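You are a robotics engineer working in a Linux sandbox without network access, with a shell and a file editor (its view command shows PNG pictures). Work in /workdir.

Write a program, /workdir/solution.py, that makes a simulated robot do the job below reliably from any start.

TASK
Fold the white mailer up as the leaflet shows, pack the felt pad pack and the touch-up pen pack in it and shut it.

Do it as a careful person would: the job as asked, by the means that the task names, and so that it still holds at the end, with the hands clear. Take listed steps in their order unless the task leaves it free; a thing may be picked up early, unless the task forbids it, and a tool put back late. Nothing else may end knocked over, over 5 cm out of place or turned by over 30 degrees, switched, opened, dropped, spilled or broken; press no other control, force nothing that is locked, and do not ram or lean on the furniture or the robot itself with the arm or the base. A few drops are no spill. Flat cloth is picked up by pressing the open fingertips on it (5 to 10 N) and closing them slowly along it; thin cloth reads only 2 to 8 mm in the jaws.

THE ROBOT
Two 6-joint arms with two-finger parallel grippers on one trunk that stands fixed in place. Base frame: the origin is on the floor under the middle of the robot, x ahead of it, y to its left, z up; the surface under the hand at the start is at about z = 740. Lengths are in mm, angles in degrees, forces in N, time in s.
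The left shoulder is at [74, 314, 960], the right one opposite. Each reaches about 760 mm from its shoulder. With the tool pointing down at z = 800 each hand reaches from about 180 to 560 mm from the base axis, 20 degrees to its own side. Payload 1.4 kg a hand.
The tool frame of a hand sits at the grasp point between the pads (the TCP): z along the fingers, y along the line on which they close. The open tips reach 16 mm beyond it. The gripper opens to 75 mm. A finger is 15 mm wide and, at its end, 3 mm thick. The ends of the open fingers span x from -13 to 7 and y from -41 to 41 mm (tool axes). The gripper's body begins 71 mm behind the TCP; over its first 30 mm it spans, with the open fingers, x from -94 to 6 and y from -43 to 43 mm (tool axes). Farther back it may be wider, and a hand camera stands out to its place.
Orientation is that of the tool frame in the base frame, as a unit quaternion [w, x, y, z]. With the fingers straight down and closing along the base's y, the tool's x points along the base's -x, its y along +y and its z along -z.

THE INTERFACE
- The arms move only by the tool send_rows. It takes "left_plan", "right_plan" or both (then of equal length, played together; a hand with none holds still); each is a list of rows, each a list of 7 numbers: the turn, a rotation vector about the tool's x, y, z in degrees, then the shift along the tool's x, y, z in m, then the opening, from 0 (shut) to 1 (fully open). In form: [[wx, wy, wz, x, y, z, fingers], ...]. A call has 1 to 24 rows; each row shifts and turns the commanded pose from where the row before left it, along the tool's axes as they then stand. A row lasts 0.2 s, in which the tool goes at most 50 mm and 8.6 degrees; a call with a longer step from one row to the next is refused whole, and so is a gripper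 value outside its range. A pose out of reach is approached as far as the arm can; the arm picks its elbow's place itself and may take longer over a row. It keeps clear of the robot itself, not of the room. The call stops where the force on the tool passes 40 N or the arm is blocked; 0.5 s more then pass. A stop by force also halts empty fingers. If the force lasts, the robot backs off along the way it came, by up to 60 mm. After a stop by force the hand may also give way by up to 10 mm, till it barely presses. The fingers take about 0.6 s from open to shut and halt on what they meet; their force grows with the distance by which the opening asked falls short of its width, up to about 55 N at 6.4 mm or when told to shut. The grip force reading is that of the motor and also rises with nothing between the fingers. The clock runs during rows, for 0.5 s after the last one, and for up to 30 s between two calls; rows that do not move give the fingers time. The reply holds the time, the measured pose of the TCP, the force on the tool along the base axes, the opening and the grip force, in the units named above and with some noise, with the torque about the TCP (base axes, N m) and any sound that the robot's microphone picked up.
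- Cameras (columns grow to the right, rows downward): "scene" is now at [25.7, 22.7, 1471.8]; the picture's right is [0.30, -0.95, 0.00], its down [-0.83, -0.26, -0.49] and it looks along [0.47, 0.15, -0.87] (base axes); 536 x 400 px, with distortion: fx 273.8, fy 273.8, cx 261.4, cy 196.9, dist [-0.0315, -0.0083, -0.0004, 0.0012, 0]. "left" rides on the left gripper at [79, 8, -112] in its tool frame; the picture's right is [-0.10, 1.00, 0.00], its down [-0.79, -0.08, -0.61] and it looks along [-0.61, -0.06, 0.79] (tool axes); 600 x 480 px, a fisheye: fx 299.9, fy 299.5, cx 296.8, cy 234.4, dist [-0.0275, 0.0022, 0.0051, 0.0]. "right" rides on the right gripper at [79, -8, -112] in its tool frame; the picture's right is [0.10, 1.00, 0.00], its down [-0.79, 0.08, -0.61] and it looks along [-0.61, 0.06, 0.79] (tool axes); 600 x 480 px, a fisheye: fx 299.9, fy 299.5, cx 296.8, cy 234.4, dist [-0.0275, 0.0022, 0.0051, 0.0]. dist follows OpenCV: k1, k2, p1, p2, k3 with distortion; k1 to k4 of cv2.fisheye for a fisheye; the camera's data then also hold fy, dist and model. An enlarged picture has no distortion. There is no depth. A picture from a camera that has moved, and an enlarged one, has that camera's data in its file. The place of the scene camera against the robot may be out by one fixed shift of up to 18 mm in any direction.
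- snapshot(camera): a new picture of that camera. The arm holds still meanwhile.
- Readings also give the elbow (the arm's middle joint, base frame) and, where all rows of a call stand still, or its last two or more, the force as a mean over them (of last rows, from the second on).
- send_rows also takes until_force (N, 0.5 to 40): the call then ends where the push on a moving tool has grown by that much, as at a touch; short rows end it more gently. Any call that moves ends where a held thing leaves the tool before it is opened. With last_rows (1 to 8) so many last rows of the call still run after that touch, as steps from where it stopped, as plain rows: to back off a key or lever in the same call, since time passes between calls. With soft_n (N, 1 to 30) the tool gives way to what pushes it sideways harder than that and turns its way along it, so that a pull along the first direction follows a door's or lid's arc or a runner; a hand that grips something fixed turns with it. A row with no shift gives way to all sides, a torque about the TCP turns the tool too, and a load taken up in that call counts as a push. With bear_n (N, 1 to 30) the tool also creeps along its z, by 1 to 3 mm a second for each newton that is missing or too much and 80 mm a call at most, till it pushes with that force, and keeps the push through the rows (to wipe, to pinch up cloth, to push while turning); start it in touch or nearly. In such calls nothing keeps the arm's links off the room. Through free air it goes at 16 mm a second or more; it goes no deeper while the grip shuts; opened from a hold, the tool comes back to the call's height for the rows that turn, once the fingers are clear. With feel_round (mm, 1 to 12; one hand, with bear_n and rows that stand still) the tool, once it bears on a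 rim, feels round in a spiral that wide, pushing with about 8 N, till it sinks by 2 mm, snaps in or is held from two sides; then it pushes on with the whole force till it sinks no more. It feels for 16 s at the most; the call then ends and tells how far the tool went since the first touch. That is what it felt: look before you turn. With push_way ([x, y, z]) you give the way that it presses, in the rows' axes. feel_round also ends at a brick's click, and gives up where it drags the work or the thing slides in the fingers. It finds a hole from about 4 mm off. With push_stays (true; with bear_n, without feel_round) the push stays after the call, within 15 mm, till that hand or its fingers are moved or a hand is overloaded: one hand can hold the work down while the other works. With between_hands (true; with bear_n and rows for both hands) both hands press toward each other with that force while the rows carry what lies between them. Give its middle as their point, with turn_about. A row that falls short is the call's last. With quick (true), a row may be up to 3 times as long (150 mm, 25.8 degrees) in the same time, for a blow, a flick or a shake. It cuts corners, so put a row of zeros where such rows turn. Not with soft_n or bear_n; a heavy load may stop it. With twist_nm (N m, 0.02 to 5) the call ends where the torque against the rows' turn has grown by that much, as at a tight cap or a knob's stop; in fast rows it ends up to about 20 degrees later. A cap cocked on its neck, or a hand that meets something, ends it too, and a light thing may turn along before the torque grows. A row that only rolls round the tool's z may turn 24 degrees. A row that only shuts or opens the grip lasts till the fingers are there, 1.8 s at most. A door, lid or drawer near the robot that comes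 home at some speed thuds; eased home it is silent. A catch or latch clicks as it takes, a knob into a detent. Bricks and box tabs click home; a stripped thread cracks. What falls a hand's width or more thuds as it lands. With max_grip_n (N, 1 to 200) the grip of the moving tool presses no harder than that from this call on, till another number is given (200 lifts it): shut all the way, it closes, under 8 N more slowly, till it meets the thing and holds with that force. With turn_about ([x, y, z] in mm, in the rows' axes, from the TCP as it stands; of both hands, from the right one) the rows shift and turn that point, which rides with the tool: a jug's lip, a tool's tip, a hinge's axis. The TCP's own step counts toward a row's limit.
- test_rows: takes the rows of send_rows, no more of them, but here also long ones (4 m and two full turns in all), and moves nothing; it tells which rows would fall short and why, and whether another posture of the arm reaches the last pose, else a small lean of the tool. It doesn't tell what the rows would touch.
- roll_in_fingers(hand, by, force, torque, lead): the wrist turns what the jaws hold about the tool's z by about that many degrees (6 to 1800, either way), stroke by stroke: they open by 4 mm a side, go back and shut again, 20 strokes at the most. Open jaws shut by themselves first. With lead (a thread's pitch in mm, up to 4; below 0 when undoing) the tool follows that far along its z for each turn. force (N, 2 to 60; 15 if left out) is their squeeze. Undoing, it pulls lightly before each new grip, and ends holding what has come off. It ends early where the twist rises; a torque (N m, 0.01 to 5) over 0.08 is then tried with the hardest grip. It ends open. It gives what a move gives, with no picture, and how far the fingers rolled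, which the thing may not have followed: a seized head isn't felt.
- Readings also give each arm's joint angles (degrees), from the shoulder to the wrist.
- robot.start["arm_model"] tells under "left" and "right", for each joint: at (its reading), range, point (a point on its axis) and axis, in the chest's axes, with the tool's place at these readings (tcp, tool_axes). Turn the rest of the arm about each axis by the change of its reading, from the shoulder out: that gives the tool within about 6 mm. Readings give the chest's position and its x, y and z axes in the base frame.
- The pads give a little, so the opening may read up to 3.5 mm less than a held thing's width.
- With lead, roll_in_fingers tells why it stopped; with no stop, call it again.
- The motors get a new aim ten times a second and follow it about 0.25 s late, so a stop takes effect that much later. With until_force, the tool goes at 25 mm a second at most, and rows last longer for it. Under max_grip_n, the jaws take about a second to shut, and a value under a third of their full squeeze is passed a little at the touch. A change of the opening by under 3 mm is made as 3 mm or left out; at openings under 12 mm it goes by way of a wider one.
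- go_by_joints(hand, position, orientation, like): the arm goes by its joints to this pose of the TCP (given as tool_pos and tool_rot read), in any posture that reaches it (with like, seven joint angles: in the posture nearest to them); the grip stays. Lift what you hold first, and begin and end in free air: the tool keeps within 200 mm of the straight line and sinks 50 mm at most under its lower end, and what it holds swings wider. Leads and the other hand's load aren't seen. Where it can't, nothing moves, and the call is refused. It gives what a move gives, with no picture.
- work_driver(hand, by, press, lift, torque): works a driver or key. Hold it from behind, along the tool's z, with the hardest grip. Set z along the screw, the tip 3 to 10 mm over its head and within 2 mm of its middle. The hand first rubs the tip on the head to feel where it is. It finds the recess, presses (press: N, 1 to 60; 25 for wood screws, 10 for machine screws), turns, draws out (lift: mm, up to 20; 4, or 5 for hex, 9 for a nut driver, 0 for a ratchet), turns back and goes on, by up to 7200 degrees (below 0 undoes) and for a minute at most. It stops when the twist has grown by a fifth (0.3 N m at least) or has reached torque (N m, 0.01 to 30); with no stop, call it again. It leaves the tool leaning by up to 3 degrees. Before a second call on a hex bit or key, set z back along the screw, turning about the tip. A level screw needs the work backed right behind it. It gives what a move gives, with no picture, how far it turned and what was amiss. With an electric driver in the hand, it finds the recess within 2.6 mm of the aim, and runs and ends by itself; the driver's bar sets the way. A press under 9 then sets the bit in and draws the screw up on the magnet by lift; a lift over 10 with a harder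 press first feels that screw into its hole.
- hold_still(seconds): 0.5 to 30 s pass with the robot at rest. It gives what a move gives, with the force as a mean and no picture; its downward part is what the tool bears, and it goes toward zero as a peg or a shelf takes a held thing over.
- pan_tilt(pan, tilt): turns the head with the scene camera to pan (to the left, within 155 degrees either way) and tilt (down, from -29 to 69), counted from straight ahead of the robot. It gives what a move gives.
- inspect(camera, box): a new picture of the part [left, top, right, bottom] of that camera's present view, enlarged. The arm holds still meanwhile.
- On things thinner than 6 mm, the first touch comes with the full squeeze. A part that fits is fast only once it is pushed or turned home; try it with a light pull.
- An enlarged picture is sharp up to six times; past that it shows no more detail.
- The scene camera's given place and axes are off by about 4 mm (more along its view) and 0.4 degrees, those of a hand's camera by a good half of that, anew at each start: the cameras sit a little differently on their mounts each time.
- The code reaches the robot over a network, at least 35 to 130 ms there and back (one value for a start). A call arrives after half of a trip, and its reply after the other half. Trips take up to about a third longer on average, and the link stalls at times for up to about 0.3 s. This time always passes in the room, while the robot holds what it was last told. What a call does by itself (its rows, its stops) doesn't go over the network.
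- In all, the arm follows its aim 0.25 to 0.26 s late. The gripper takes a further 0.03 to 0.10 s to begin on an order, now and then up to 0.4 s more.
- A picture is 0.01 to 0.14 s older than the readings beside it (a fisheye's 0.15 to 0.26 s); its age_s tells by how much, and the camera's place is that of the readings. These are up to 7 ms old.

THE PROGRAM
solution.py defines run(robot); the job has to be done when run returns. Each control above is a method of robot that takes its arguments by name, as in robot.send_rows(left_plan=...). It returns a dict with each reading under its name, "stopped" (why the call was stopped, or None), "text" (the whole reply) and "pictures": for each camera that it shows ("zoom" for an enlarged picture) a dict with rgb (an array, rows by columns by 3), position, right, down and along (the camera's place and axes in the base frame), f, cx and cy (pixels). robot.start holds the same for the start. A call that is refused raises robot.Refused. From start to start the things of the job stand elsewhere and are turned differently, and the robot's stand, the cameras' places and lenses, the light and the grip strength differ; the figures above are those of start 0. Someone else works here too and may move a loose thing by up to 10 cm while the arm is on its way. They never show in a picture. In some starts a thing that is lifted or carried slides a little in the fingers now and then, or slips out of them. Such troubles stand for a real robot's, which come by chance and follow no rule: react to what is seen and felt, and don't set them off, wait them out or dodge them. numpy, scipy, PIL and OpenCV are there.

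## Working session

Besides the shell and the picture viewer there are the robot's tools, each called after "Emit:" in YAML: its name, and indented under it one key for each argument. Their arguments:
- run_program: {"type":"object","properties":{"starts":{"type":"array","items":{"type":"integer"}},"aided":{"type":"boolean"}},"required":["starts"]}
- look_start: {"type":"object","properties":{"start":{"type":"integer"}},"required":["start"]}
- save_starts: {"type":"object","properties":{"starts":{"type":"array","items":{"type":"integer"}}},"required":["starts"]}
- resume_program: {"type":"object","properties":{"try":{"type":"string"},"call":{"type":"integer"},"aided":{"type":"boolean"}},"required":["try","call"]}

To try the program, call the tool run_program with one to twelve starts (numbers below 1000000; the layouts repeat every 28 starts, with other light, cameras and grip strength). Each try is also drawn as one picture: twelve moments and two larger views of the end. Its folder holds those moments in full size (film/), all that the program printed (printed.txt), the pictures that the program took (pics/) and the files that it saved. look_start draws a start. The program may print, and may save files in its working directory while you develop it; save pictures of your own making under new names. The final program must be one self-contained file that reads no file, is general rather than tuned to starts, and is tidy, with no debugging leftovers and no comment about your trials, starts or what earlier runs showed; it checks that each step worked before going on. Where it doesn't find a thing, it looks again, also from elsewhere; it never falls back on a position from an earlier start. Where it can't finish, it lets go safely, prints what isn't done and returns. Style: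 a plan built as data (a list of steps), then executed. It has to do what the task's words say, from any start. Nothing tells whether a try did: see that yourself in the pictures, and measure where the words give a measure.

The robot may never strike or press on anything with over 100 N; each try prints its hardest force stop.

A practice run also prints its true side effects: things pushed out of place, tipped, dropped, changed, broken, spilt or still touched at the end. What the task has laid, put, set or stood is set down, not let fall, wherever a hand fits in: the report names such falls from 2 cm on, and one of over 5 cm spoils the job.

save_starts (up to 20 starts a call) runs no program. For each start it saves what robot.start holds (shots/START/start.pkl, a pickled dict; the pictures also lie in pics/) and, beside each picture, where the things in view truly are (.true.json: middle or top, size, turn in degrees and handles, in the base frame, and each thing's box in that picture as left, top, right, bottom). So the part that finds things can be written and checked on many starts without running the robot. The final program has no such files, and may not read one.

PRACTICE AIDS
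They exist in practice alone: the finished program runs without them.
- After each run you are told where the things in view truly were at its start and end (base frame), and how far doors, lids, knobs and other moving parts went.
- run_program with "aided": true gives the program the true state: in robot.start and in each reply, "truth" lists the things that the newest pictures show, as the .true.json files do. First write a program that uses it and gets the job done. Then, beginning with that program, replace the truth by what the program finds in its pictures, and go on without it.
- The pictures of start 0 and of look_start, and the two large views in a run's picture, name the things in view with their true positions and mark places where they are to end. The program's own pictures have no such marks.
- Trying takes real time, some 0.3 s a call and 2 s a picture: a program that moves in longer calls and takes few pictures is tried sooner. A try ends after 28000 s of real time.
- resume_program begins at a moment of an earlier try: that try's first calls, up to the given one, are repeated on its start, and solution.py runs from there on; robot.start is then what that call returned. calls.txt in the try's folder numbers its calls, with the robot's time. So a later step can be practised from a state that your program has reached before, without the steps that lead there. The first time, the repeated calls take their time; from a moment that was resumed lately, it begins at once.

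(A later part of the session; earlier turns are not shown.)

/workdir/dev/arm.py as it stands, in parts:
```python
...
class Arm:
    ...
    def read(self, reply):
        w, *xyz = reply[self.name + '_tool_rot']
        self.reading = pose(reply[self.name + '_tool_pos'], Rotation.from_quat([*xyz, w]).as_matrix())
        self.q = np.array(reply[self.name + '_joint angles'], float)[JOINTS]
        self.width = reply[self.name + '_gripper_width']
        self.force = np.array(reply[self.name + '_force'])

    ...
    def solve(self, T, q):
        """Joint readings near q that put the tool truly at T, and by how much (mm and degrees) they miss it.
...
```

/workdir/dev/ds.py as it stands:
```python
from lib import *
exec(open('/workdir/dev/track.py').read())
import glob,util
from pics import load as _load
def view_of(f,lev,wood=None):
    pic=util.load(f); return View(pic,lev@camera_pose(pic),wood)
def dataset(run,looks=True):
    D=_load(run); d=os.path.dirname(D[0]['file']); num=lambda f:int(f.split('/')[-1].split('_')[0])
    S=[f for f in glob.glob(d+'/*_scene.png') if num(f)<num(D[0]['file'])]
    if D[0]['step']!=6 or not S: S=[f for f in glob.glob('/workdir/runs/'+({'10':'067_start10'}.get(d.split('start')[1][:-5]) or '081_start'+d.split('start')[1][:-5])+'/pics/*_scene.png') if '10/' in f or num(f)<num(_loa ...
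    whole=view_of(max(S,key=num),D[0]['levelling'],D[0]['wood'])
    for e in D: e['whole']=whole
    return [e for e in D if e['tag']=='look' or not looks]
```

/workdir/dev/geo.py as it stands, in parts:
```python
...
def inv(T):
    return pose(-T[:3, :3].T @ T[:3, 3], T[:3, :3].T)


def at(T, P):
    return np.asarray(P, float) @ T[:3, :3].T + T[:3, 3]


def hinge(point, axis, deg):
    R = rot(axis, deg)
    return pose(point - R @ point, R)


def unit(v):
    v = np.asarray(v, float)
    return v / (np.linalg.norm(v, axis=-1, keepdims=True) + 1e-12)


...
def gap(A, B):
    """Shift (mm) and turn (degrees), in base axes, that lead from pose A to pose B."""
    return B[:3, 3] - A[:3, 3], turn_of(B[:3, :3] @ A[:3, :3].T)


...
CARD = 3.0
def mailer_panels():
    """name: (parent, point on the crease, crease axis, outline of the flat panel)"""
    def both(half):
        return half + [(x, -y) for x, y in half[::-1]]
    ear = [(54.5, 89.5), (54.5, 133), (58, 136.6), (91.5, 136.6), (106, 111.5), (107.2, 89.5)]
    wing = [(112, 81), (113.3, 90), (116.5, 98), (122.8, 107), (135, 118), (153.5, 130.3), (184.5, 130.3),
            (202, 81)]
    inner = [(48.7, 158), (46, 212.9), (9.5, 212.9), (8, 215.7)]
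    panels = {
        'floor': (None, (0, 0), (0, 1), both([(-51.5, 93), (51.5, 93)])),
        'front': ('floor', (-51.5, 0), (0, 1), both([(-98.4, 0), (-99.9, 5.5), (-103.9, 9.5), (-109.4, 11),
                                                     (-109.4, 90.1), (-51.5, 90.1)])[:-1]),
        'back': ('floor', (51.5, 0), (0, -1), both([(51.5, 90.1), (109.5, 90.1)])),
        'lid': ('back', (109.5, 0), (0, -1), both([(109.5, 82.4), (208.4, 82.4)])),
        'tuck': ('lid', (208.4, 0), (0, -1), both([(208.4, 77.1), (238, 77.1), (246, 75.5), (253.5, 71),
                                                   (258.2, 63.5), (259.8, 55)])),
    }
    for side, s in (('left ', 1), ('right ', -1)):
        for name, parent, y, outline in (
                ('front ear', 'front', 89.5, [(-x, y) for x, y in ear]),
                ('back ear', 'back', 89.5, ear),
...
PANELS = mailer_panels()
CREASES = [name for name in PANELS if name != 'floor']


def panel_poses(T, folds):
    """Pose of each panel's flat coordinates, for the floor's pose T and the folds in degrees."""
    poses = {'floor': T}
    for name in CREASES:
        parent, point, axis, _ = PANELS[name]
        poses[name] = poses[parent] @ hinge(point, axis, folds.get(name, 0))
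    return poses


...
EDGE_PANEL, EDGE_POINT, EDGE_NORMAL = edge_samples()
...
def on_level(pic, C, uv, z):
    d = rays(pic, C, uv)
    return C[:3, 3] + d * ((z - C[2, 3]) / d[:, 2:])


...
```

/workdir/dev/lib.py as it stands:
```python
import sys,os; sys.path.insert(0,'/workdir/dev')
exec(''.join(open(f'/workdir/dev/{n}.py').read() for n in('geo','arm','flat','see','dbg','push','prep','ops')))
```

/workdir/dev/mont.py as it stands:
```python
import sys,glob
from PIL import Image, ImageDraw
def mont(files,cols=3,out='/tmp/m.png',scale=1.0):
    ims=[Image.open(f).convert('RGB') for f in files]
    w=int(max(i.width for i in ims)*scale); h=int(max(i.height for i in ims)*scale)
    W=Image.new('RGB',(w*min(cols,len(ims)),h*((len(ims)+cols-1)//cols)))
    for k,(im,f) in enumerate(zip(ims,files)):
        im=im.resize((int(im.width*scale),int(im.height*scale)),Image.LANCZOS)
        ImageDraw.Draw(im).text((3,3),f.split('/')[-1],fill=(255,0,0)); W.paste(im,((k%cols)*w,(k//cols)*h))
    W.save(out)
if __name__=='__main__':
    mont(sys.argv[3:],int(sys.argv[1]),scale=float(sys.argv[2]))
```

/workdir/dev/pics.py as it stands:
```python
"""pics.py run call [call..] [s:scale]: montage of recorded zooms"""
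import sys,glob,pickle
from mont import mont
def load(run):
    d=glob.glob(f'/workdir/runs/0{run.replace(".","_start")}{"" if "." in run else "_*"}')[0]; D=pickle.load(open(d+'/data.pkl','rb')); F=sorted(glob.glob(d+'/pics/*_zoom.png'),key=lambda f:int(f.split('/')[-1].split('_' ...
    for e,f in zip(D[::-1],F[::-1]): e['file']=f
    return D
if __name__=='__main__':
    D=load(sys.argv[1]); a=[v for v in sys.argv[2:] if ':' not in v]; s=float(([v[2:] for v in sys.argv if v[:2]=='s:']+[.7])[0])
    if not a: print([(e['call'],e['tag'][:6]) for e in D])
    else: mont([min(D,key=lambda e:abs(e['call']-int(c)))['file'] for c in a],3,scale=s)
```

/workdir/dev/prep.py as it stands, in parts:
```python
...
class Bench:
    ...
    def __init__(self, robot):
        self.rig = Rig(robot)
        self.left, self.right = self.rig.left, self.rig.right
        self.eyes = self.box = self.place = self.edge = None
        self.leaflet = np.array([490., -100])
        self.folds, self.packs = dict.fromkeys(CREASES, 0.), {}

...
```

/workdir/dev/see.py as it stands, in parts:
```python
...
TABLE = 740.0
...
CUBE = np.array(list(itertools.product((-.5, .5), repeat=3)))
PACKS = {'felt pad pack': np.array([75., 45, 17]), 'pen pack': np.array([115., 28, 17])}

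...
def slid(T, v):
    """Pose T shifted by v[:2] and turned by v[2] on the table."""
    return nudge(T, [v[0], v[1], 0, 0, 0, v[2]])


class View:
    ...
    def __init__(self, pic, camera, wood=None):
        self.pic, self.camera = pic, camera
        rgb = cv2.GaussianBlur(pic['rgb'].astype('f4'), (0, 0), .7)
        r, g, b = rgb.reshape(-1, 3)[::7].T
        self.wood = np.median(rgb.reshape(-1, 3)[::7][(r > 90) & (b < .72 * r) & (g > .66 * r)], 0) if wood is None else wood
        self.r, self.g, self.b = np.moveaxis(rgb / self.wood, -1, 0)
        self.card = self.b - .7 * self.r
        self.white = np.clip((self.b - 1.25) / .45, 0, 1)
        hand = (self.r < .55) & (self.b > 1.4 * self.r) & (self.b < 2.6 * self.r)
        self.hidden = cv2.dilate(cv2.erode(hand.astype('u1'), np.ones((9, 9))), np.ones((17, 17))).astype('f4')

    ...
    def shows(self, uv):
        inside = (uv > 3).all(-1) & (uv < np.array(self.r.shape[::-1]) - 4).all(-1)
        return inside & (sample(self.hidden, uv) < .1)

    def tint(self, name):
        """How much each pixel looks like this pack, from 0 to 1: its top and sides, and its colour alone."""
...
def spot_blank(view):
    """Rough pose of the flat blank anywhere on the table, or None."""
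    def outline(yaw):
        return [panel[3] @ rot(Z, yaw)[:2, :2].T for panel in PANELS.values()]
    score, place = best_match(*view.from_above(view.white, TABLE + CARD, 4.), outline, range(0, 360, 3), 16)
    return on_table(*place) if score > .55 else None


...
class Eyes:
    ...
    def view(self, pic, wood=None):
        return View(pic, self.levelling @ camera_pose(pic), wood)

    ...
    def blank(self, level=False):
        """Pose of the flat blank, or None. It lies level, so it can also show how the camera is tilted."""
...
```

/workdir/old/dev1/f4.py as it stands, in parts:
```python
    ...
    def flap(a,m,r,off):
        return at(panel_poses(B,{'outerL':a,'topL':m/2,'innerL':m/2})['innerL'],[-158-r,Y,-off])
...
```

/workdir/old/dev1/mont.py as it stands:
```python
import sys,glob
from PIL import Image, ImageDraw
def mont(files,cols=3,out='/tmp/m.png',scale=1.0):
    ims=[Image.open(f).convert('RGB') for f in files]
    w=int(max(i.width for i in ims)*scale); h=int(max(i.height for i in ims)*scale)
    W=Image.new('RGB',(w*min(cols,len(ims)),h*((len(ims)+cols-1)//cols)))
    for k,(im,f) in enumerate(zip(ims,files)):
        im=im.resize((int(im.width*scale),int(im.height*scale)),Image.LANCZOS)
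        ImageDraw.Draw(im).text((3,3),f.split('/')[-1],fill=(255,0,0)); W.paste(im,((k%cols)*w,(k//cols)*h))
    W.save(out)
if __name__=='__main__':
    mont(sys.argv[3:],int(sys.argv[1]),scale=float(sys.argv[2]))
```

```bash
cd /workdir/dev; python - <<'E'
s=open('geo.py').read()
s=s.replace("""        'floor': (None, (0, 0), (0, 1), both([(-51.5, 93), (51.5, 93)])),""","""        'floor': ('table', (51.5, 0), (0, 1), both([(-51.5, 93), (51.5, 93)])),""")
s=s.replace("""'back': ('floor', (51.5, 0)""","""'back': ('table', (51.5, 0)""")
s=s.replace("""CREASES = [name for name in PANELS if name != 'floor']
""","")
a=s.index('    """Pose of each panel'); b=s.index("    return poses")
s=s[:a]+'''    """Pose of each panel's flat coordinates, for the mailer's pose T and the folds in degrees."""
    poses = {}
    for name, (parent, point, axis, _) in PANELS.items():
        poses[name] = poses.get(parent, T) @ hinge(point, axis, folds.get(name, 0))
'''+s[b:]
open('geo.py','w').write(s)
s=open('prep.py').read(); s=s.replace("dict.fromkeys(CREASES, 0.)","dict.fromkeys(PANELS, 0.)"); open('prep.py','w').write(s)
s=open('see.py').read()
s=s.replace("self.card = self.b - .7 * self.r","self.card = np.clip(((self.b - self.r) / (self.r + .3) - .05) / .32, 0, 1)")
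open('see.py','w').write(s)
E
cat > track.py <<'E'


# ---------------------------------------------------------------- following the folds
def flat_labels():
    """Which panel lies at each millimetre of the flat blank."""
    labels = np.full((460, 460), -1, 'i4')
    for k, panel in enumerate(PANELS.values()):
        cv2.fillPoly(labels, [((panel[3] + [150, 230])[:, ::-1] * 16).astype('i4')], k, shift=4)
    return labels


LABELS = flat_labels()
FACES = [np.array([[(x, y, z, 1) for x, y in panel[3]] for z in (-CARD / 2, CARD / 2)]) for panel in PANELS.values()]
CUTS = np.stack([EDGE_POINT + a * np.cross(Z, EDGE_NORMAL) + b * Z for a, b in ((-2, -1.5), (2, -1.5), (2, 1.5), (-2, 1.5))], 1)
SWINGS = {'floor': (0, 60), 'front': (0, 150), 'back': (0, 120), 'lid': (-12, 97), 'tuck': (-12, 140), 'ear': (-40, 130),
          'wing': (-30, 130), 'outer': (0, 91), 'top': (0, 91), 'inner': (0, 106)}
# The changes of x, y, yaw and each fold that move the card by about a millimetre.
PER_MM = np.array([1, 1, .3] + [{'floor': .05, 'back': .4, 'lid': .5, 'outer': .5}.get(name.split()[-1], 1.2) for name in PANELS])
STAY, DAMP = .3, .3


def uncovered(view, arms):
    """The pixels in which neither an arm nor a pack stands."""
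    covered = cv2.dilate(cv2.morphologyEx((view.tint('pen pack')[0] > .6).astype('u1'), cv2.MORPH_OPEN, np.ones((7, 7))), np.ones((5, 5)))
    covered |= view.hidden > 0
    for T, _, points in arms:
        wrist = at(T, [-44, 0, -166])
        for a, b, radius in ((points[2], points[3], 56), (points[3], wrist, 45), (wrist + 50 * unit(points[4] - wrist), wrist + 85 * unit(points[4] - wrist), 40),
                             (*at(T, [[0, 0, -122], [85, 0, -120]]), 13)):
            for P in np.linspace(a, b, 12):
                size = radius * view.pic['f'] / max(at(inv(view.camera), P)[2], 100)
                cv2.circle(covered, view.pixels(P).clip(-9999, 9999).astype(int), int(size), 1, -1)
    return 1 - covered


class Likeness:
    """Compares an enlarged picture with drawings of the mailer: its white faces, less the brown cut edges."""

    def __init__(self, view, scenery, known):
        self.view, self.scenery, self.known = view, (scenery * 255).astype('u1'), known
        self.card, pic = (view.card * 255).astype('u1'), view.pic
        self.lens = np.array([[pic['f'], 0, pic['cx']], [0, pic['f'], pic['cy']], [0, 0, 1]]) @ inv(view.camera)[:3]

    def drawing(self, box, folds):
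        def pixels(P):
            return (P[..., :2] / P[..., 2:] * 16).astype('i4')
        poses = np.array(list(panel_poses(box, folds).values()))
        image, lenses, back = self.scenery.copy(), self.lens @ poses, np.linalg.inv(poses)
        for lens, faces in zip(lenses, FACES):
            for face in pixels(faces @ lens.T):
                cv2.fillPoly(image, [face], 255, shift=4)
        eyes = (back @ self.view.camera[:, 3])[:, :3]
        facing = ((eyes[EDGE_PANEL] - EDGE_POINT) * EDGE_NORMAL).sum(1) > 90
        panel = EDGE_PANEL[facing]
        points = poses[panel] @ np.c_[EDGE_POINT + EDGE_NORMAL, np.ones(len(facing))][facing, :, None]
        points = (points[..., 0] @ back.transpose(0, 2, 1))[..., :3]
        share = (points[..., 2:] - np.sign(eyes[:, None, 2:]) * CARD / 2) / (points[..., 2:] - eyes[:, None, 2:] + 1e-9)
        crossing = np.clip(points + share * (eyes[:, None] - points) + [150.5, 230.5, 0], 0, 459).astype(int)
        covered = (LABELS[crossing[..., 0], crossing[..., 1]] == np.arange(len(poses))[:, None]) & (share[..., 0] > 0)
        cuts = CUTS[facing] @ lenses[panel, :, :3].transpose(0, 2, 1) + lenses[panel, None, :, 3]
        return cv2.fillPoly(image, list(pixels(cuts[~covered.any(0)])), 0, shift=4)

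    def misfit(self, box, folds):
        """About how many pixels the drawing gets wrong."""
        return cv2.norm(self.drawing(box, folds), self.card, cv2.NORM_L2SQR, self.known) / 255 ** 2

    def best(self, options):
        """Of options (pose, folds, how far-fetched), the pose and folds that are most like the picture."""
        return min(options, key=lambda option: self.misfit(*option[:2]) + option[2])[:2]

    def refine(self, box, folds, levels):
        """Gauss-Newton steps on blurred pictures; what the picture does not show stays as it is."""
        def state(x):
            x = x * PER_MM
            return slid(box, x[:3]), {name: folds[name] + a for name, a in zip(PANELS, x[3:])}

        def difference(a, b):
            image = cv2.subtract(a, b, mask=self.known, dtype=cv2.CV_32F)
            for _ in range(level):
                image = cv2.pyrDown(image)
            return image.ravel() * (2 ** (level / 2) / 255)
        x = np.zeros(len(PER_MM))
        for level in levels:
            J = np.array([difference(self.drawing(*state(x + d)), self.drawing(*state(x - d)))
                          for d in np.eye(len(x)) * 2 ** level / 2]) / 2 ** level
            x += np.linalg.solve(J @ J.T + (STAY + DAMP) * np.eye(len(x)), J @ difference(self.card, self.drawing(*state(x))) - STAY * x)
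        self.doubt = dict(zip(PANELS, (np.sqrt(np.diag(np.linalg.inv(J @ J.T + .01 * np.eye(len(x))))) * PER_MM)[3:]))
        return state(x)

    def fit(self, box, folds, loose):
        """The pose and folds that the picture shows. loose: the groups of creases that may stand anywhere."""
        for first in (True, False):
            for group in loose:
                grid = itertools.product(*[range(*SWINGS[name.split()[-1]], (2, 6, 15)[len(group) - 1]) for name in group])
                box, folds = self.best([(box, folds, 0)] + [(box, {**folds, **dict(zip(group, angles))}, 15) for angles in grid])
            if first:
                moves = itertools.product(range(-32, 33, 8), range(-32, 33, 8), range(-15, 16, 5))
                box, folds = self.best([(slid(box, move), folds, 10 * np.linalg.norm(move)) for move in moves])
            for name in PANELS:
                if name.endswith(('ear', 'wing')) and folds[name] < 45:
                    box, folds = self.best([(box, {**folds, name: folds[name] + a}, 2 * abs(a)) for a in range(-30, 31, 3)])
            box, folds = self.refine(box, folds, (3, 3, 2, 2, 1) if first else (2, 1, 1, 1))
        return box, folds
E
cat >> ds.py <<'E'
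def scenery_of(whole):
    B=spot_blank(whole); m=np.zeros(whole.r.shape,'u1')
    for p in PANELS.values(): cv2.fillPoly(m,[whole.pixels(at(B,np.c_[p[3],np.zeros(len(p[3]))])).round().astype('i4')],1)
    return whole.card*(1-cv2.dilate(m,np.ones((7,7))))*(1-whole.hidden)
_S={}
def likeness(e):
    v=view_of(e['file'],e['levelling'],e['wood']); w=e['whole']
    if id(w) not in _S: _S[id(w)]=scenery_of(w)
    uv=w.pixels(on_level(v.pic,v.camera,np.indices(v.r.shape)[::-1].reshape(2,-1).T,TABLE)).reshape(*v.r.shape,2).astype('f4')
    return Likeness(v,cv2.remap(_S[id(w)],uv,None,cv2.INTER_LINEAR),uncovered(v,[a[0] for a in e['arms'].values()]))
def loose_of(e):
    k=e['step']; flap=lambda s:[tuple(s+' '+n for n in('outer','top','inner'))]
    if k>=21 and e['old']: return [('tuck',),('left wing',),('right wing',),('lid','tuck')]
    return {6:[('front',)],7:[('front',)],15:[('front',)],8:[('back',)],16:[('back',)],9:[('left wing',)],10:[('right wing',)],11:[('left front ear',)],12:[('left back ear',)],13:[('right front ear',)],14:[('right back ear',)],
      17:flap('right'),18:flap('right'),19:flap('left'),20:flap('left'),23:[('tuck',)],24:[('right wing',)],25:[('left wing',)],26:[('lid','tuck')]}.get(k,[])
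def short(k): return ''.join(w[0] for w in k.split()) if ' ' in k else k
def overlay(L,b,f):
    im=L.drawing(b,f); return (np.dstack([L.card,L.card,im])*(.45+.55*L.known[...,None])).astype('u1')
E
cat > tt.py <<'E'
"""tt.py run.. [c:calls] [t:tolerance factor] [x:code]: chain the tracker over recorded looks"""
from ds import *
import time
opt=lambda k,d:([v[2:] for v in sys.argv[1:] if v[:2]==k+':']+[d])[0]
exec(opt('x','pass')); calls=[int(c) for c in opt('c','0').split(',')]; TOL=float(opt('t',1)); ims=[]
for run in [v for v in sys.argv[1:] if ':' not in v]:
    D=dataset(run); box,folds=D[0]['prior']; folds={'floor':0,**folds}; E=[]; t=time.time()
    for e in D:
        if calls[0]:
            if e['call'] not in calls: continue
            box,folds=e['prior']; folds={'floor':0,**folds}
        e['old']=run in('75','76','77','80'); L=likeness(e); box,folds=L.fit(box,folds,loose_of(e))
        d,w=gap(e['box'],box); err={k:folds[k]-e['folds'].get(k,0) for k in PANELS}; E.append([*d[:2],w[2]])
        lim=lambda k:TOL*{'floor':1.5,'front':2.5,'back':2.5,'lid':3,'outer':4,'top':12,'inner':12}.get(k.split()[-1],5)
        bad=[f"{short(k)}={folds[k]:.0f}/{e['folds'].get(k,0):.0f}~{L.doubt[k]:.0f}" for k in PANELS if abs(err[k])>lim(k) and k in e['seen']+['floor']]
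        if bad or np.abs(d).max()>1.8*TOL or abs(w[2])>.8*TOL or calls[0]: print(run,e['call'],e['step'],np.r_[d[:2],w[2]],' '.join(bad),'m%.0f/%.0f'%(L.misfit(box,folds),L.misfit(e['box'],e['folds'])))
        if calls[0]: ims.append(np.hstack([L.view.pic['rgb'][...,::-1],overlay(L,box,folds)]))
    print(run,len(E),'mean',np.mean(E,0),'sd',np.std(E,0),'%.1fs'%((time.time()-t)/len(E)))
if ims: cv2.imwrite('/tmp/m.png',np.vstack([cv2.resize(i,(1072,400)) for i in ims]))
E
export OMP_NUM_THREADS=1 OPENBLAS_NUM_THREADS=1; python tt.py 81.2 > /tmp/a.txt 2>&1 & python tt.py 81.1 > /tmp/b.txt 2>&1; wait; cat /tmp/a.txt /tmp/b.txt | cut -c1-150
```

```text
81.2 287 6 [-0.6  0.4  0.1] front=61/104~0 back=9/38~0 lw=15/0~1 m3299/1707
81.2 292 6 [ 0.5 -1.1  0. ] back=19/38~0 lid=15/0~0 lw=7/0~2 m2299/1664
81.2 302 7 [ 1.2 -0.5  0. ] front=146/87~12 back=25/38~1 lid=20/0~1 lfe=-5/-12~12 lw=13/0~12 rfe=-6/-12~12 m3147/2811
81.2 308 8 [ 1.   0.7 -0.2] front=146/87~12 back=28/38~0 lfe=-5/-12~12 rfe=-6/-12~12 m2903/2734
81.2 320 8 [0.6 0.2 0. ] front=146/87~12 back=75/87~0 lfe=-5/-12~12 lw=15/1~1 rfe=-6/-12~12 rbe=5/-11~1 rw=14/0~1 m2714/2249
81.2 326 11 [0.9 0.2 0.3] front=146/87~4 back=76/87~0 lid=15/2~0 lfe=-5/-12~12 rfe=-6/-12~12 rbe=5/-11~12 rw=14/0~12 ro=-5/0~1 m2377/2050
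81.2 336 11 [ 3.4 -0.6  1.1] front=146/75~12 back=77/87~0 lid=15/2~0 lfe=-5/96~12 rfe=-6/-12~12 rbe=5/-11~12 rw=14/0~12 ro=-6/0~1 m2723/2213
81.2 346 12 [10.2 -2.3  3.9] front=147/75~3 lid=7/1~0 lfe=-5/96~12 rfe=-6/-12~12 rbe=5/-11~12 rw=11/0~1 ro=-6/0~1 m3925/2758
81.2 352 13 [ 3.3 -1.7  0.4] front=147/75~12 lfe=-5/96~12 lo=-5/0~1 rfe=-6/-12~12 rbe=-2/-11~1 ro=-7/0~0 m3129/2951
81.2 362 13 [ 2.3 -0.8  0. ] front=147/70~12 lfe=-5/96~12 lo=-7/0~1 rfe=-6/97~12 rbe=-6/-11~1 ro=-6/-0~0 m2735/2484
81.2 372 14 [ 2.9 -0.8 -0.4] front=147/70~12 lfe=-5/96~12 lo=-8/0~0 rfe=-6/97~12 ro=-7/0~0 m2999/2828
81.2 381 15 [ 1.5 -0.7 -0.1] front=146/87~9 lfe=-5/96~12 lo=-7/0~0 rfe=-6/97~12 ro=-6/-0~0 m2449/2540
81.2 387 16 [ 1.1 -0.2 -0.1] front=146/87~12 lfe=-5/96~12 lo=-5/0~0 rfe=-6/97~12 ro=-5/-0~0 m2538/2772
81.2 397 16 [ 1.1 -0.2 -0.2] front=146/87~12 rfe=-6/97~12 ro=-4/-0~0 m1871/2031
81.2 403 17 [ 1.  -0.4 -0.1] front=146/87~2 lfe=-5/96~12 lo=-4/0~1 rfe=-6/97~12 m1835/1890
81.2 411 17 [ 0.8  0.2 -0.2] front=146/87~12 lfe=-5/96~12 lo=-5/0~1 rfe=-6/97~12 m1633/1836
81.2 429 18 [ 1.3  0.  -0.1] front=150/88~1 lfe=-5/96~12 lo=-5/0~1 rfe=-86/90~0 rbe=97/90~1 ri=17/100~1 m1914/2271
81.2 435 19 [ 1.2 -0.2  0.1] front=150/88~2 lfe=-5/96~12 rfe=-93/90~0 rbe=97/90~12 rt=94/80~2 ri=16/100~2 m2090/2090
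81.2 443 19 [ 1.  -0.4  0.2] front=153/88~1 lfe=-5/96~12 rfe=-92/90~0 rbe=97/90~12 rt=96/80~2 ri=15/100~2 m2248/2188
81.2 451 19 [ 0.9 -0.4  0.3] front=154/88~1 lfe=-5/96~12 rfe=-93/90~0 rbe=97/90~12 rt=96/80~3 ri=13/100~3 m2351/2215
81.2 470 20 [ 1.2 -0.9  0.1] front=153/89~1 lfe=73/90~1 lbe=96/90~1 li=14/98~2 rfe=-92/90~0 rbe=97/90~12 rt=99/80~2 ri=11/99~2 m1781/2154
81.2 495 21 [ 1.4 -0.9 -0.3] front=154/89~1 lfe=75/90~2 lbe=96/90~1 lt=95/82~1 li=9/98~1 rt=98/80~2 ri=8/99~2 m2760/3034
81.2 511 22 [ 1.1 -0.4 -0.2] front=158/89~1 lfe=76/90~4 lt=95/82~2 li=6/98~2 rt=99/80~1 ri=5/99~1 m2609/2682
81.2 515 23 [ 1.5 -0.5 -0.1] front=158/89~1 lfe=76/90~3 lt=97/82~1 li=5/98~2 rt=100/80~1 m2498/2799
81.2 530 23 [ 3.  -0.3 -0.2] front=158/89~1 lfe=76/90~5 lt=96/82~1 li=1/98~1 rt=98/80~1 ri=1/99~1 m2567/7602
81.2 543 24 [ 2.3 -1.  -0.2] lfe=76/90~3 lt=99/82~1 li=1/97~1 rfe=-90/90~0 rt=98/80~1 ri=-0/99~1 m3005/5921
81.2 546 25 [ 1.7 -1.2 -0.2] lfe=77/90~3 lt=102/82~2 li=0/97~2 rfe=-91/90~0 rt=101/80~1 ri=-0/99~1 m3404/4584
81.2 549 25 [ 2.  -0.2 -0.2] front=162/90~1 lfe=77/90~2 lt=102/82~2 li=-2/97~2 rt=100/80~1 ri=-2/99~2 m3667/4364
81.2 562 25 [ 2.  -0.5 -0.3] front=160/90~1 lfe=77/89~3 lt=102/82~1 li=-4/97~1 rt=100/80~2 ri=-3/99~2 m3818/4592
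81.2 569 26 [ 2.1 -1.3 -0.1] floor=-2/0~0 front=163/90~1 lid=16/6~0 tuck=5/126~1 lt=104/82~1 li=-6/97~1 rt=102/80~1 ri=-5/99~1 m2325/2866
81.2 571 26 [ 2.  -1.7  0.2] floor=-2/0~0 back=88/91~0 lid=28/14~0 tuck=-8/132~1 lt=103/82~1 li=-5/97~1 rfe=-89/90~0 rt=102/80~1 ri=-4/99~1 m2803/3221
81.2 573 26 [19.5  0.5  0.4] floor=-2/0~0 back=83/91~0 lid=101/14~0 tuck=5/137~1 lt=105/82~1 li=-4/97~1 rfe=-82/90~0 rt=105/80~4 ri=-4/99~6 m8035/3934
81.2 575 26 [22.1  0.4  4.6] floor=-2/0~0 back=82/91~0 lid=100/8~0 tuck=18/142~2 lt=109/82~1 li=-4/97~1 rfe=-88/90~0 ro=94/90~0 rt=106/80~9 ri=-5/99~1
81.2 577 26 [22.7 -1.8  7. ] floor=-2/0~0 back=81/91~0 lid=103/2~0 tuck=12/142~2 lo=86/90~0 lt=113/82~1 li=-2/97~3 rfe=-92/90~0 ro=96/90~0 rt=104/80~1
81.2 579 26 [22.7 -1.9  3.9] floor=-2/0~0 back=79/90~0 lid=106/-1~0 tuck=5/141~1 lfe=62/90~0 lo=84/90~0 lt=116/82~3 li=1/97~3 ro=96/90~0 rt=105/80~1 r
81.2 581 26 [17.8 -5.7  2.3] floor=-2/0~0 back=76/90~0 lid=99/-1~0 tuck=22/141~3 lfe=62/90~0 lo=82/90~0 lt=118/82~3 li=1/97~4 ro=96/90~0 rt=105/80~12 
81.2 583 26 [17.9 -6.9  4. ] floor=-2/0~0 back=75/90~0 lid=98/-1~0 tuck=15/141~0 lfe=59/90~0 lo=80/90~0 lt=124/82~2 li=2/97~2 ro=98/90~0 rt=105/80~4 r
81.2 598 26 [10.5 -7.6 -1.4] floor=-2/0~0 front=151/90~1 back=81/90~0 lid=35/15~0 tuck=-6/76~0 lo=80/90~2 lt=124/82~12 li=2/97~12 ro=98/90~0 rt=109/80
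81.2 604 26 [-7.4 -1.9  6.1] floor=-2/0~0 front=154/90~1 back=82/90~0 lid=79/61~0 tuck=1/12~1 lo=75/90~0 lt=128/82~3 li=3/97~3 ro=95/90~0 rt=110/80~12
81.2 606 26 [-28.  -16.   18.2] floor=-2/0~0 front=153/90~1 back=84/91~0 lid=18/74~0 tuck=138/59~3 lo=72/90~0 lt=131/82~12 li=5/97~12 rw=88/94~1 rt=10
81.2 619 26 [-31.7 -16.7  24.9] floor=-2/0~0 front=138/90~0 lid=18/42~0 tuck=7/61~0 lo=80/90~0 lt=147/82~1 li=13/97~1 rfe=-113/90~0 rw=85/94~0 ro=95/9
81.2 624 26 [-6.7 -6.   8. ] floor=-2/0~0 front=142/90~1 lid=36/73~0 tuck=90/61~12 lt=152/82~2 li=13/97~2 rw=87/94~0 rt=113/80~1 ri=-0/99~2 m4269/1440
81.2 636 26 [ 4.2 -4.6 -0.2] floor=-2/0~0 front=142/91~1 lid=83/53~0 tuck=90/43~12 lw=89/96~1 lo=85/90~0 lt=153/82~2 li=14/97~2 rw=86/94~12 ro=95/90~0
81.2 44 mean [ 2.7 -2.   1.9] sd [10.   3.7  4.8] 1.9s
81.1 424 6 [ 0.3 -0.3  0.3] back=8/38~1 lbe=8/0~2 lw=15/0~3 m6944/3391
81.1 429 6 [ 2.  -1.9  0.2] back=20/38~0 lid=15/0~1 lbe=8/0~6 m2629/1669
81.1 432 7 [ 1.2 -0.9  0.5] back=25/38~0 lid=17/0~0 lbe=8/0~12 m1900/2027
81.1 442 7 [ 1.7 -0.5  0.4] front=143/88~0 back=26/38~1 lid=18/0~1 lfe=-5/-14~12 lbe=8/0~12 lw=5/0~5 rfe=-5/-14~12 m4019/3902
81.1 448 8 [1.3 0.7 0. ] front=143/88~0 back=28/38~0 lfe=-2/-14~12 lo=-4/0~0 rfe=-2/-14~12 m3373/3273
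81.1 460 8 [ 1.1  0.4 -0.2] front=144/88~0 back=77/86~0 lfe=-2/-14~12 lw=12/1~1 rfe=-2/-14~12 rbe=3/-8~1 rw=7/0~1 m3980/3462
81.1 466 11 [ 1.5 -0.1  0.2] front=144/88~1 back=78/86~0 lid=12/1~0 lfe=-2/-14~12 lo=-4/0~0 rfe=-2/-14~12 rbe=3/-8~12 rw=7/0~12 ro=-4/0~0 m3399/3197
81.1 476 11 [ 3.2 -0.4  0.8] front=144/74~2 back=79/86~0 lid=10/1~0 lfe=-2/96~12 lo=-5/-0~0 rfe=-2/-14~12 rbe=3/-8~12 rw=7/0~12 ro=-5/0~1 m3162/3060
81.1 486 12 [ 5.9 -0.3  1.6] front=144/74~2 back=74/71~0 lfe=-2/96~12 lo=-5/-0~0 rfe=-2/-14~12 rbe=3/-8~12 rw=7/0~12 ro=-7/0~1 m3206/3165
81.1 492 13 [ 4.2 -0.6  0.2] front=143/74~0 lfe=-2/96~12 lo=-8/0~1 rfe=-2/-14~12 rbe=-1/-8~1 ro=-8/0~0 m3634/3568
81.1 502 13 [ 3.6 -0.  -0.3] front=143/72~0 lfe=-2/96~12 lo=-9/0~1 rfe=-3/96~12 ro=-7/0~1 m3450/3270
81.1 512 14 [ 4.1  0.3 -0.5] front=143/72~0 back=70/66~0 lid=-2/1~0 lfe=-2/96~12 lo=-11/0~1 rfe=-3/96~12 ro=-7/0~0 m3649/3274
81.1 521 15 [ 1.7 -0.3 -0.3] front=143/88~0 back=69/66~0 lid=-2/1~0 lfe=-6/96~12 lo=-9/0~1 rfe=-4/96~12 ro=-5/-0~0 m3639/3347
81.1 527 16 [ 1.1  0.4 -0.2] front=144/88~0 back=68/66~0 lfe=0/96~12 lo=-7/0~0 rfe=-4/96~12 ro=-5/-0~0 m3037/3064
81.1 537 16 [ 1.3 -0.   0.2] front=144/88~0 back=89/86~0 lo=-5/0~0 rfe=-1/96~12 ro=-6/-0~0 m2827/4258
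81.1 543 17 [ 1.  -0.1 -0.4] front=145/88~0 lid=-2/1~0 lfe=3/96~12 lo=-6/0~0 rfe=-1/96~12 m3086/2862
81.1 551 17 [ 1.3  0.1 -0.3] front=145/88~0 lid=-2/1~0 lfe=3/96~12 lo=-7/0~1 rfe=-1/96~12 m2963/2886
81.1 571 18 [ 2.1 -0.1  0.2] front=147/88~12 lfe=3/96~12 lo=-5/0~0 rfe=72/89~5 rbe=96/89~12 rt=31/79~2 m3642/3539
81.1 577 19 [2.  0.1 0.4] front=146/88~1 lfe=3/96~12 rfe=72/89~3 rbe=96/89~12 rt=30/79~3 m3077/2946
81.1 585 19 [ 1.5 -0.6  0.5] front=146/88~1 lfe=3/96~12 rfe=72/89~3 rbe=96/89~12 rt=30/79~2 m2729/2623
81.1 604 20 [ 2.6 -0.7  0.1] front=145/88~1 lfe=62/89~0 rfe=72/89~3 rbe=96/89~12 rt=31/79~2 m3742/3525
81.1 628 21 [ 2.6 -0.5  0. ] front=145/88~2 lfe=79/89~1 lbe=95/89~12 lt=32/82~1 rt=30/79~1 m3977/3857
81.1 644 22 [ 2.4 -0.1  0.1] front=144/88~0 lfe=79/89~1 lt=31/82~1 rfe=72/89~12 rt=32/79~1 m4137/4092
81.1 648 23 [ 2.6 -0.4 -0.1] front=144/88~0 lfe=79/89~1 lt=31/82~1 rt=32/79~2 m4199/4213
81.1 663 23 [ 3.8 -0.1  0.4] front=144/88~0 lfe=79/89~1 lt=32/82~1 rt=33/79~2 m6111/11036
81.1 676 24 [ 2.6 -0.2  0.1] lfe=80/89~1 lt=30/82~1 rfe=72/89~12 rt=34/79~2 m5669/8081
81.1 679 25 [ 2.9 -0.1  0.3] lfe=79/89~1 lt=30/82~1 rfe=72/89~12 rt=37/79~1 m6498/7002
81.1 682 25 [ 2.4  0.  -0. ] front=144/90~0 lfe=80/89~1 lt=31/82~1 rw=102/94~1 rt=35/79~2 m6963/7539
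81.1 695 25 [3.4 0.2 0.2] front=144/90~0 lfe=79/89~0 lt=31/82~1 rw=105/94~0 ro=95/90~0 rt=33/79~1 m7012/7263
81.1 702 26 [ 1.6 -1.  -0.1] front=144/90~1 back=88/91~0 lid=23/11~0 tuck=-1/125~1 lt=35/82~1 rw=102/94~0 rt=32/79~1 ri=87/100~1 m5740/5188
81.1 704 26 [ 1.4 -0.9  0.3] front=144/90~1 back=88/91~0 lid=35/26~0 tuck=-9/128~0 lt=38/82~1 rfe=71/90~1 rt=30/79~1 ri=85/100~1 m6647/6174
81.1 706 26 [ 0.8 -1.1 -0.1] front=141/90~1 lid=57/50~0 tuck=25/122~0 lfe=79/90~1 lw=91/97~0 lt=38/82~1 rfe=70/90~1 rw=101/94~4 rt=35/79~1 ri=82/100~1
81.1 708 26 [ 1.6  0.  -0.4] front=138/90~1 lid=52/74~0 tuck=26/120~1 lw=91/97~12 lt=38/82~12 rfe=69/90~0 rw=104/94~1 rt=35/79~1 ri=82/100~1 m3228/381
81.1 720 26 [ 2.1 -1.3 -0.2] lid=66/48~0 tuck=-13/79~0 lfe=79/89~0 lw=90/97~2 lt=39/82~2 rfe=68/90~1 rw=104/94~12 rt=38/79~1 ri=82/100~1 m6899/9227
81.1 725 26 [ 3.2 -1.7 -1.9] front=139/89~1 lid=72/78~0 tuck=72/78~1 lw=90/97~12 lt=39/82~12 rfe=71/90~0 rw=104/94~12 rt=33/79~0 ri=81/100~6 m1979/188
81.1 737 26 [ 2.  -1.3  0.3] front=142/91~2 tuck=78/60~12 lfe=80/90~0 lw=87/97~0 lt=38/82~2 rw=103/94~1 rt=39/79~2 ri=83/100~12 m4306/5387
81.1 742 26 [-2.9 -1.  -0.1] front=144/91~1 back=96/91~0 lid=24/83~0 tuck=96/72~12 lt=36/82~7 rw=101/94~1 rt=40/79~1 ri=84/100~1 m2434/1837
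81.1 754 26 [ 2.3 -0.2  0.1] front=143/91~1 tuck=71/56~4 lfe=82/90~0 lw=90/97~0 lt=36/82~1 rw=102/94~4 rt=36/79~1 ri=88/100~4 m4249/5115
81.1 39 mean [ 2.  -0.4  0.1] sd [1.4 0.6 0.5] 1.8s
```

```bash
cd /workdir/dev; python - <<'E'
from ds import *
np.set_printoptions(precision=0)
ims=[]
for run,c,P in (('81.2',302,[-55,-70,58]),('81.1',695,[-52,70,58]),('81.3',595,[-52,70,58])):
    D=dataset(run); e=min(D,key=lambda e:abs(e['call']-c)); L=likeness(e); im=L.drawing(e['box'],e['folds']); u,v=L.view.pixels(at(e['box'],P)).astype(int)
    w=np.s_[v-35:v+35,u-55:u+55]
    ims.append(np.hstack([cv2.resize(x,None,fx=3.6,fy=3.6,interpolation=cv2.INTER_NEAREST) for x in (L.view.pic['rgb'][w][...,::-1],np.dstack([L.card[w]]*3),np.dstack([im[w]]*3))]))
    print(L.card[v-8:v+8,u-3:u+4].mean(1),im[v-8:v+8,u-3:u+4].mean(1),L.view.wood)
cv2.imwrite('/tmp/m.png',np.vstack(ims))
E
```

```text
[255. 255. 255. 255. 255. 255. 255. 232. 111.  23.  85. 155. 175. 180. 182. 182.] [255. 255. 255. 255. 255. 255. 255.   0.   0.   0.   0. 182. 255. 255. 255. 255.] [180. 141. 101.]
[255. 255. 255. 255. 255. 229. 180. 106.   4.   0. 112. 195. 199. 203. 204. 204.] [255. 255. 255. 255. 255. 219.   0.   0.   0.   0.   0. 255. 255. 255. 255. 255.] [187. 147. 105.]
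[255. 255. 255. 255. 255. 255. 254. 219. 159.  34.   0.  14. 148. 160. 155. 155.] [255. 255. 255. 255. 255. 255. 255.   0.   0.   0.   0.   0. 255. 255. 255. 255.] [174. 138.  99.]
```

View /tmp/m.png

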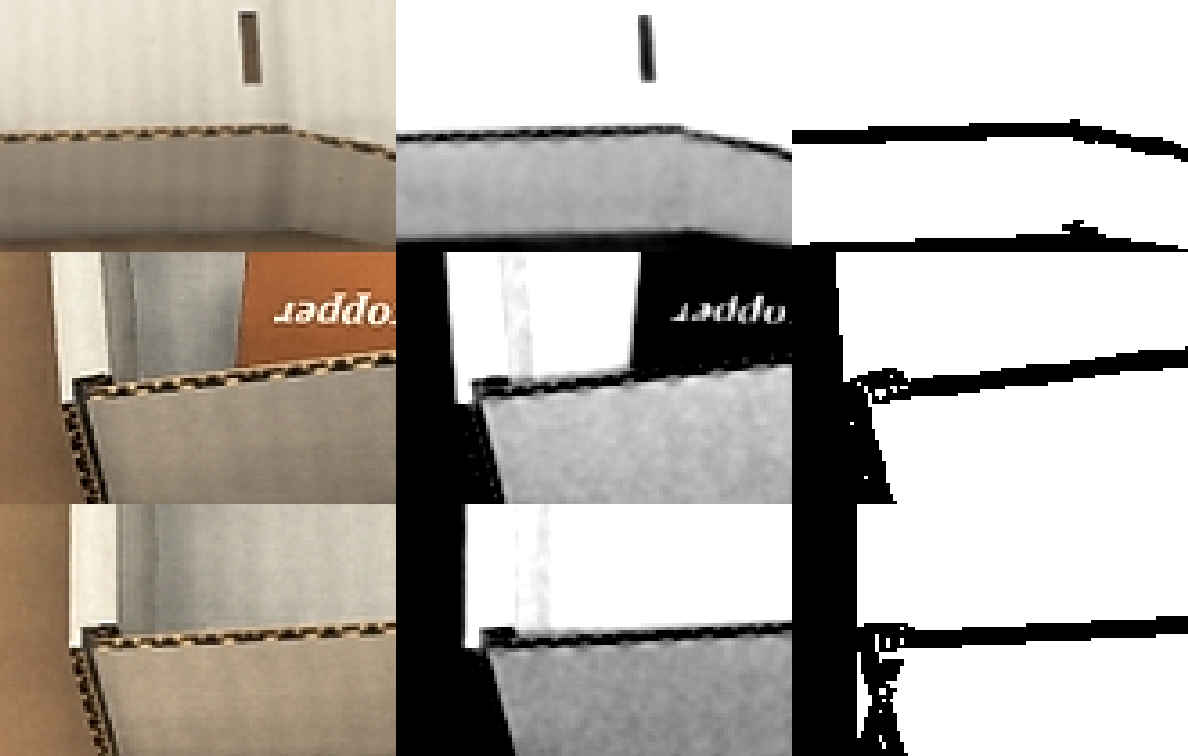

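```bash
cd /workdir/dev; python - <<'E'
from pics import *
F=[]
for r,cs in (('82',(569,572,574,576,587)),('81.3',(0,)),('81.1',(720,737,754))):
    D=[e for e in load(r) if e['step']==26 and e['tag']=='look']
    if r=='81.3': print([(e['call'],round(e['folds']['lid']),round(e['folds']['tuck'])) for e in D]); cs=[e['call'] for e in D if 81<e['folds']['lid']<84][:1]
    for c in cs: e=min(D,key=lambda e:abs(e['call']-c)); F.append(e['file']); print(r,e['call'],round(e['folds']['lid']),round(e['folds']['tuck']))
mont(F,3,scale=.8)
E
```

```text
82 569 32 125
82 572 53 120
82 574 76 101
82 576 77 100
82 587 92 89
[(691, 11, 122), (694, 20, 131), (696, 28, 136), (698, 36, 136), (701, 51, 136), (703, 73, 132), (715, 48, 85), (720, 78, 84), (732, 52, 63), (737, 81, 75), (749, 53, 58)]
81.3 737 81 75
81.1 720 48 79
81.1 737 53 60
81.1 754 53 56
```

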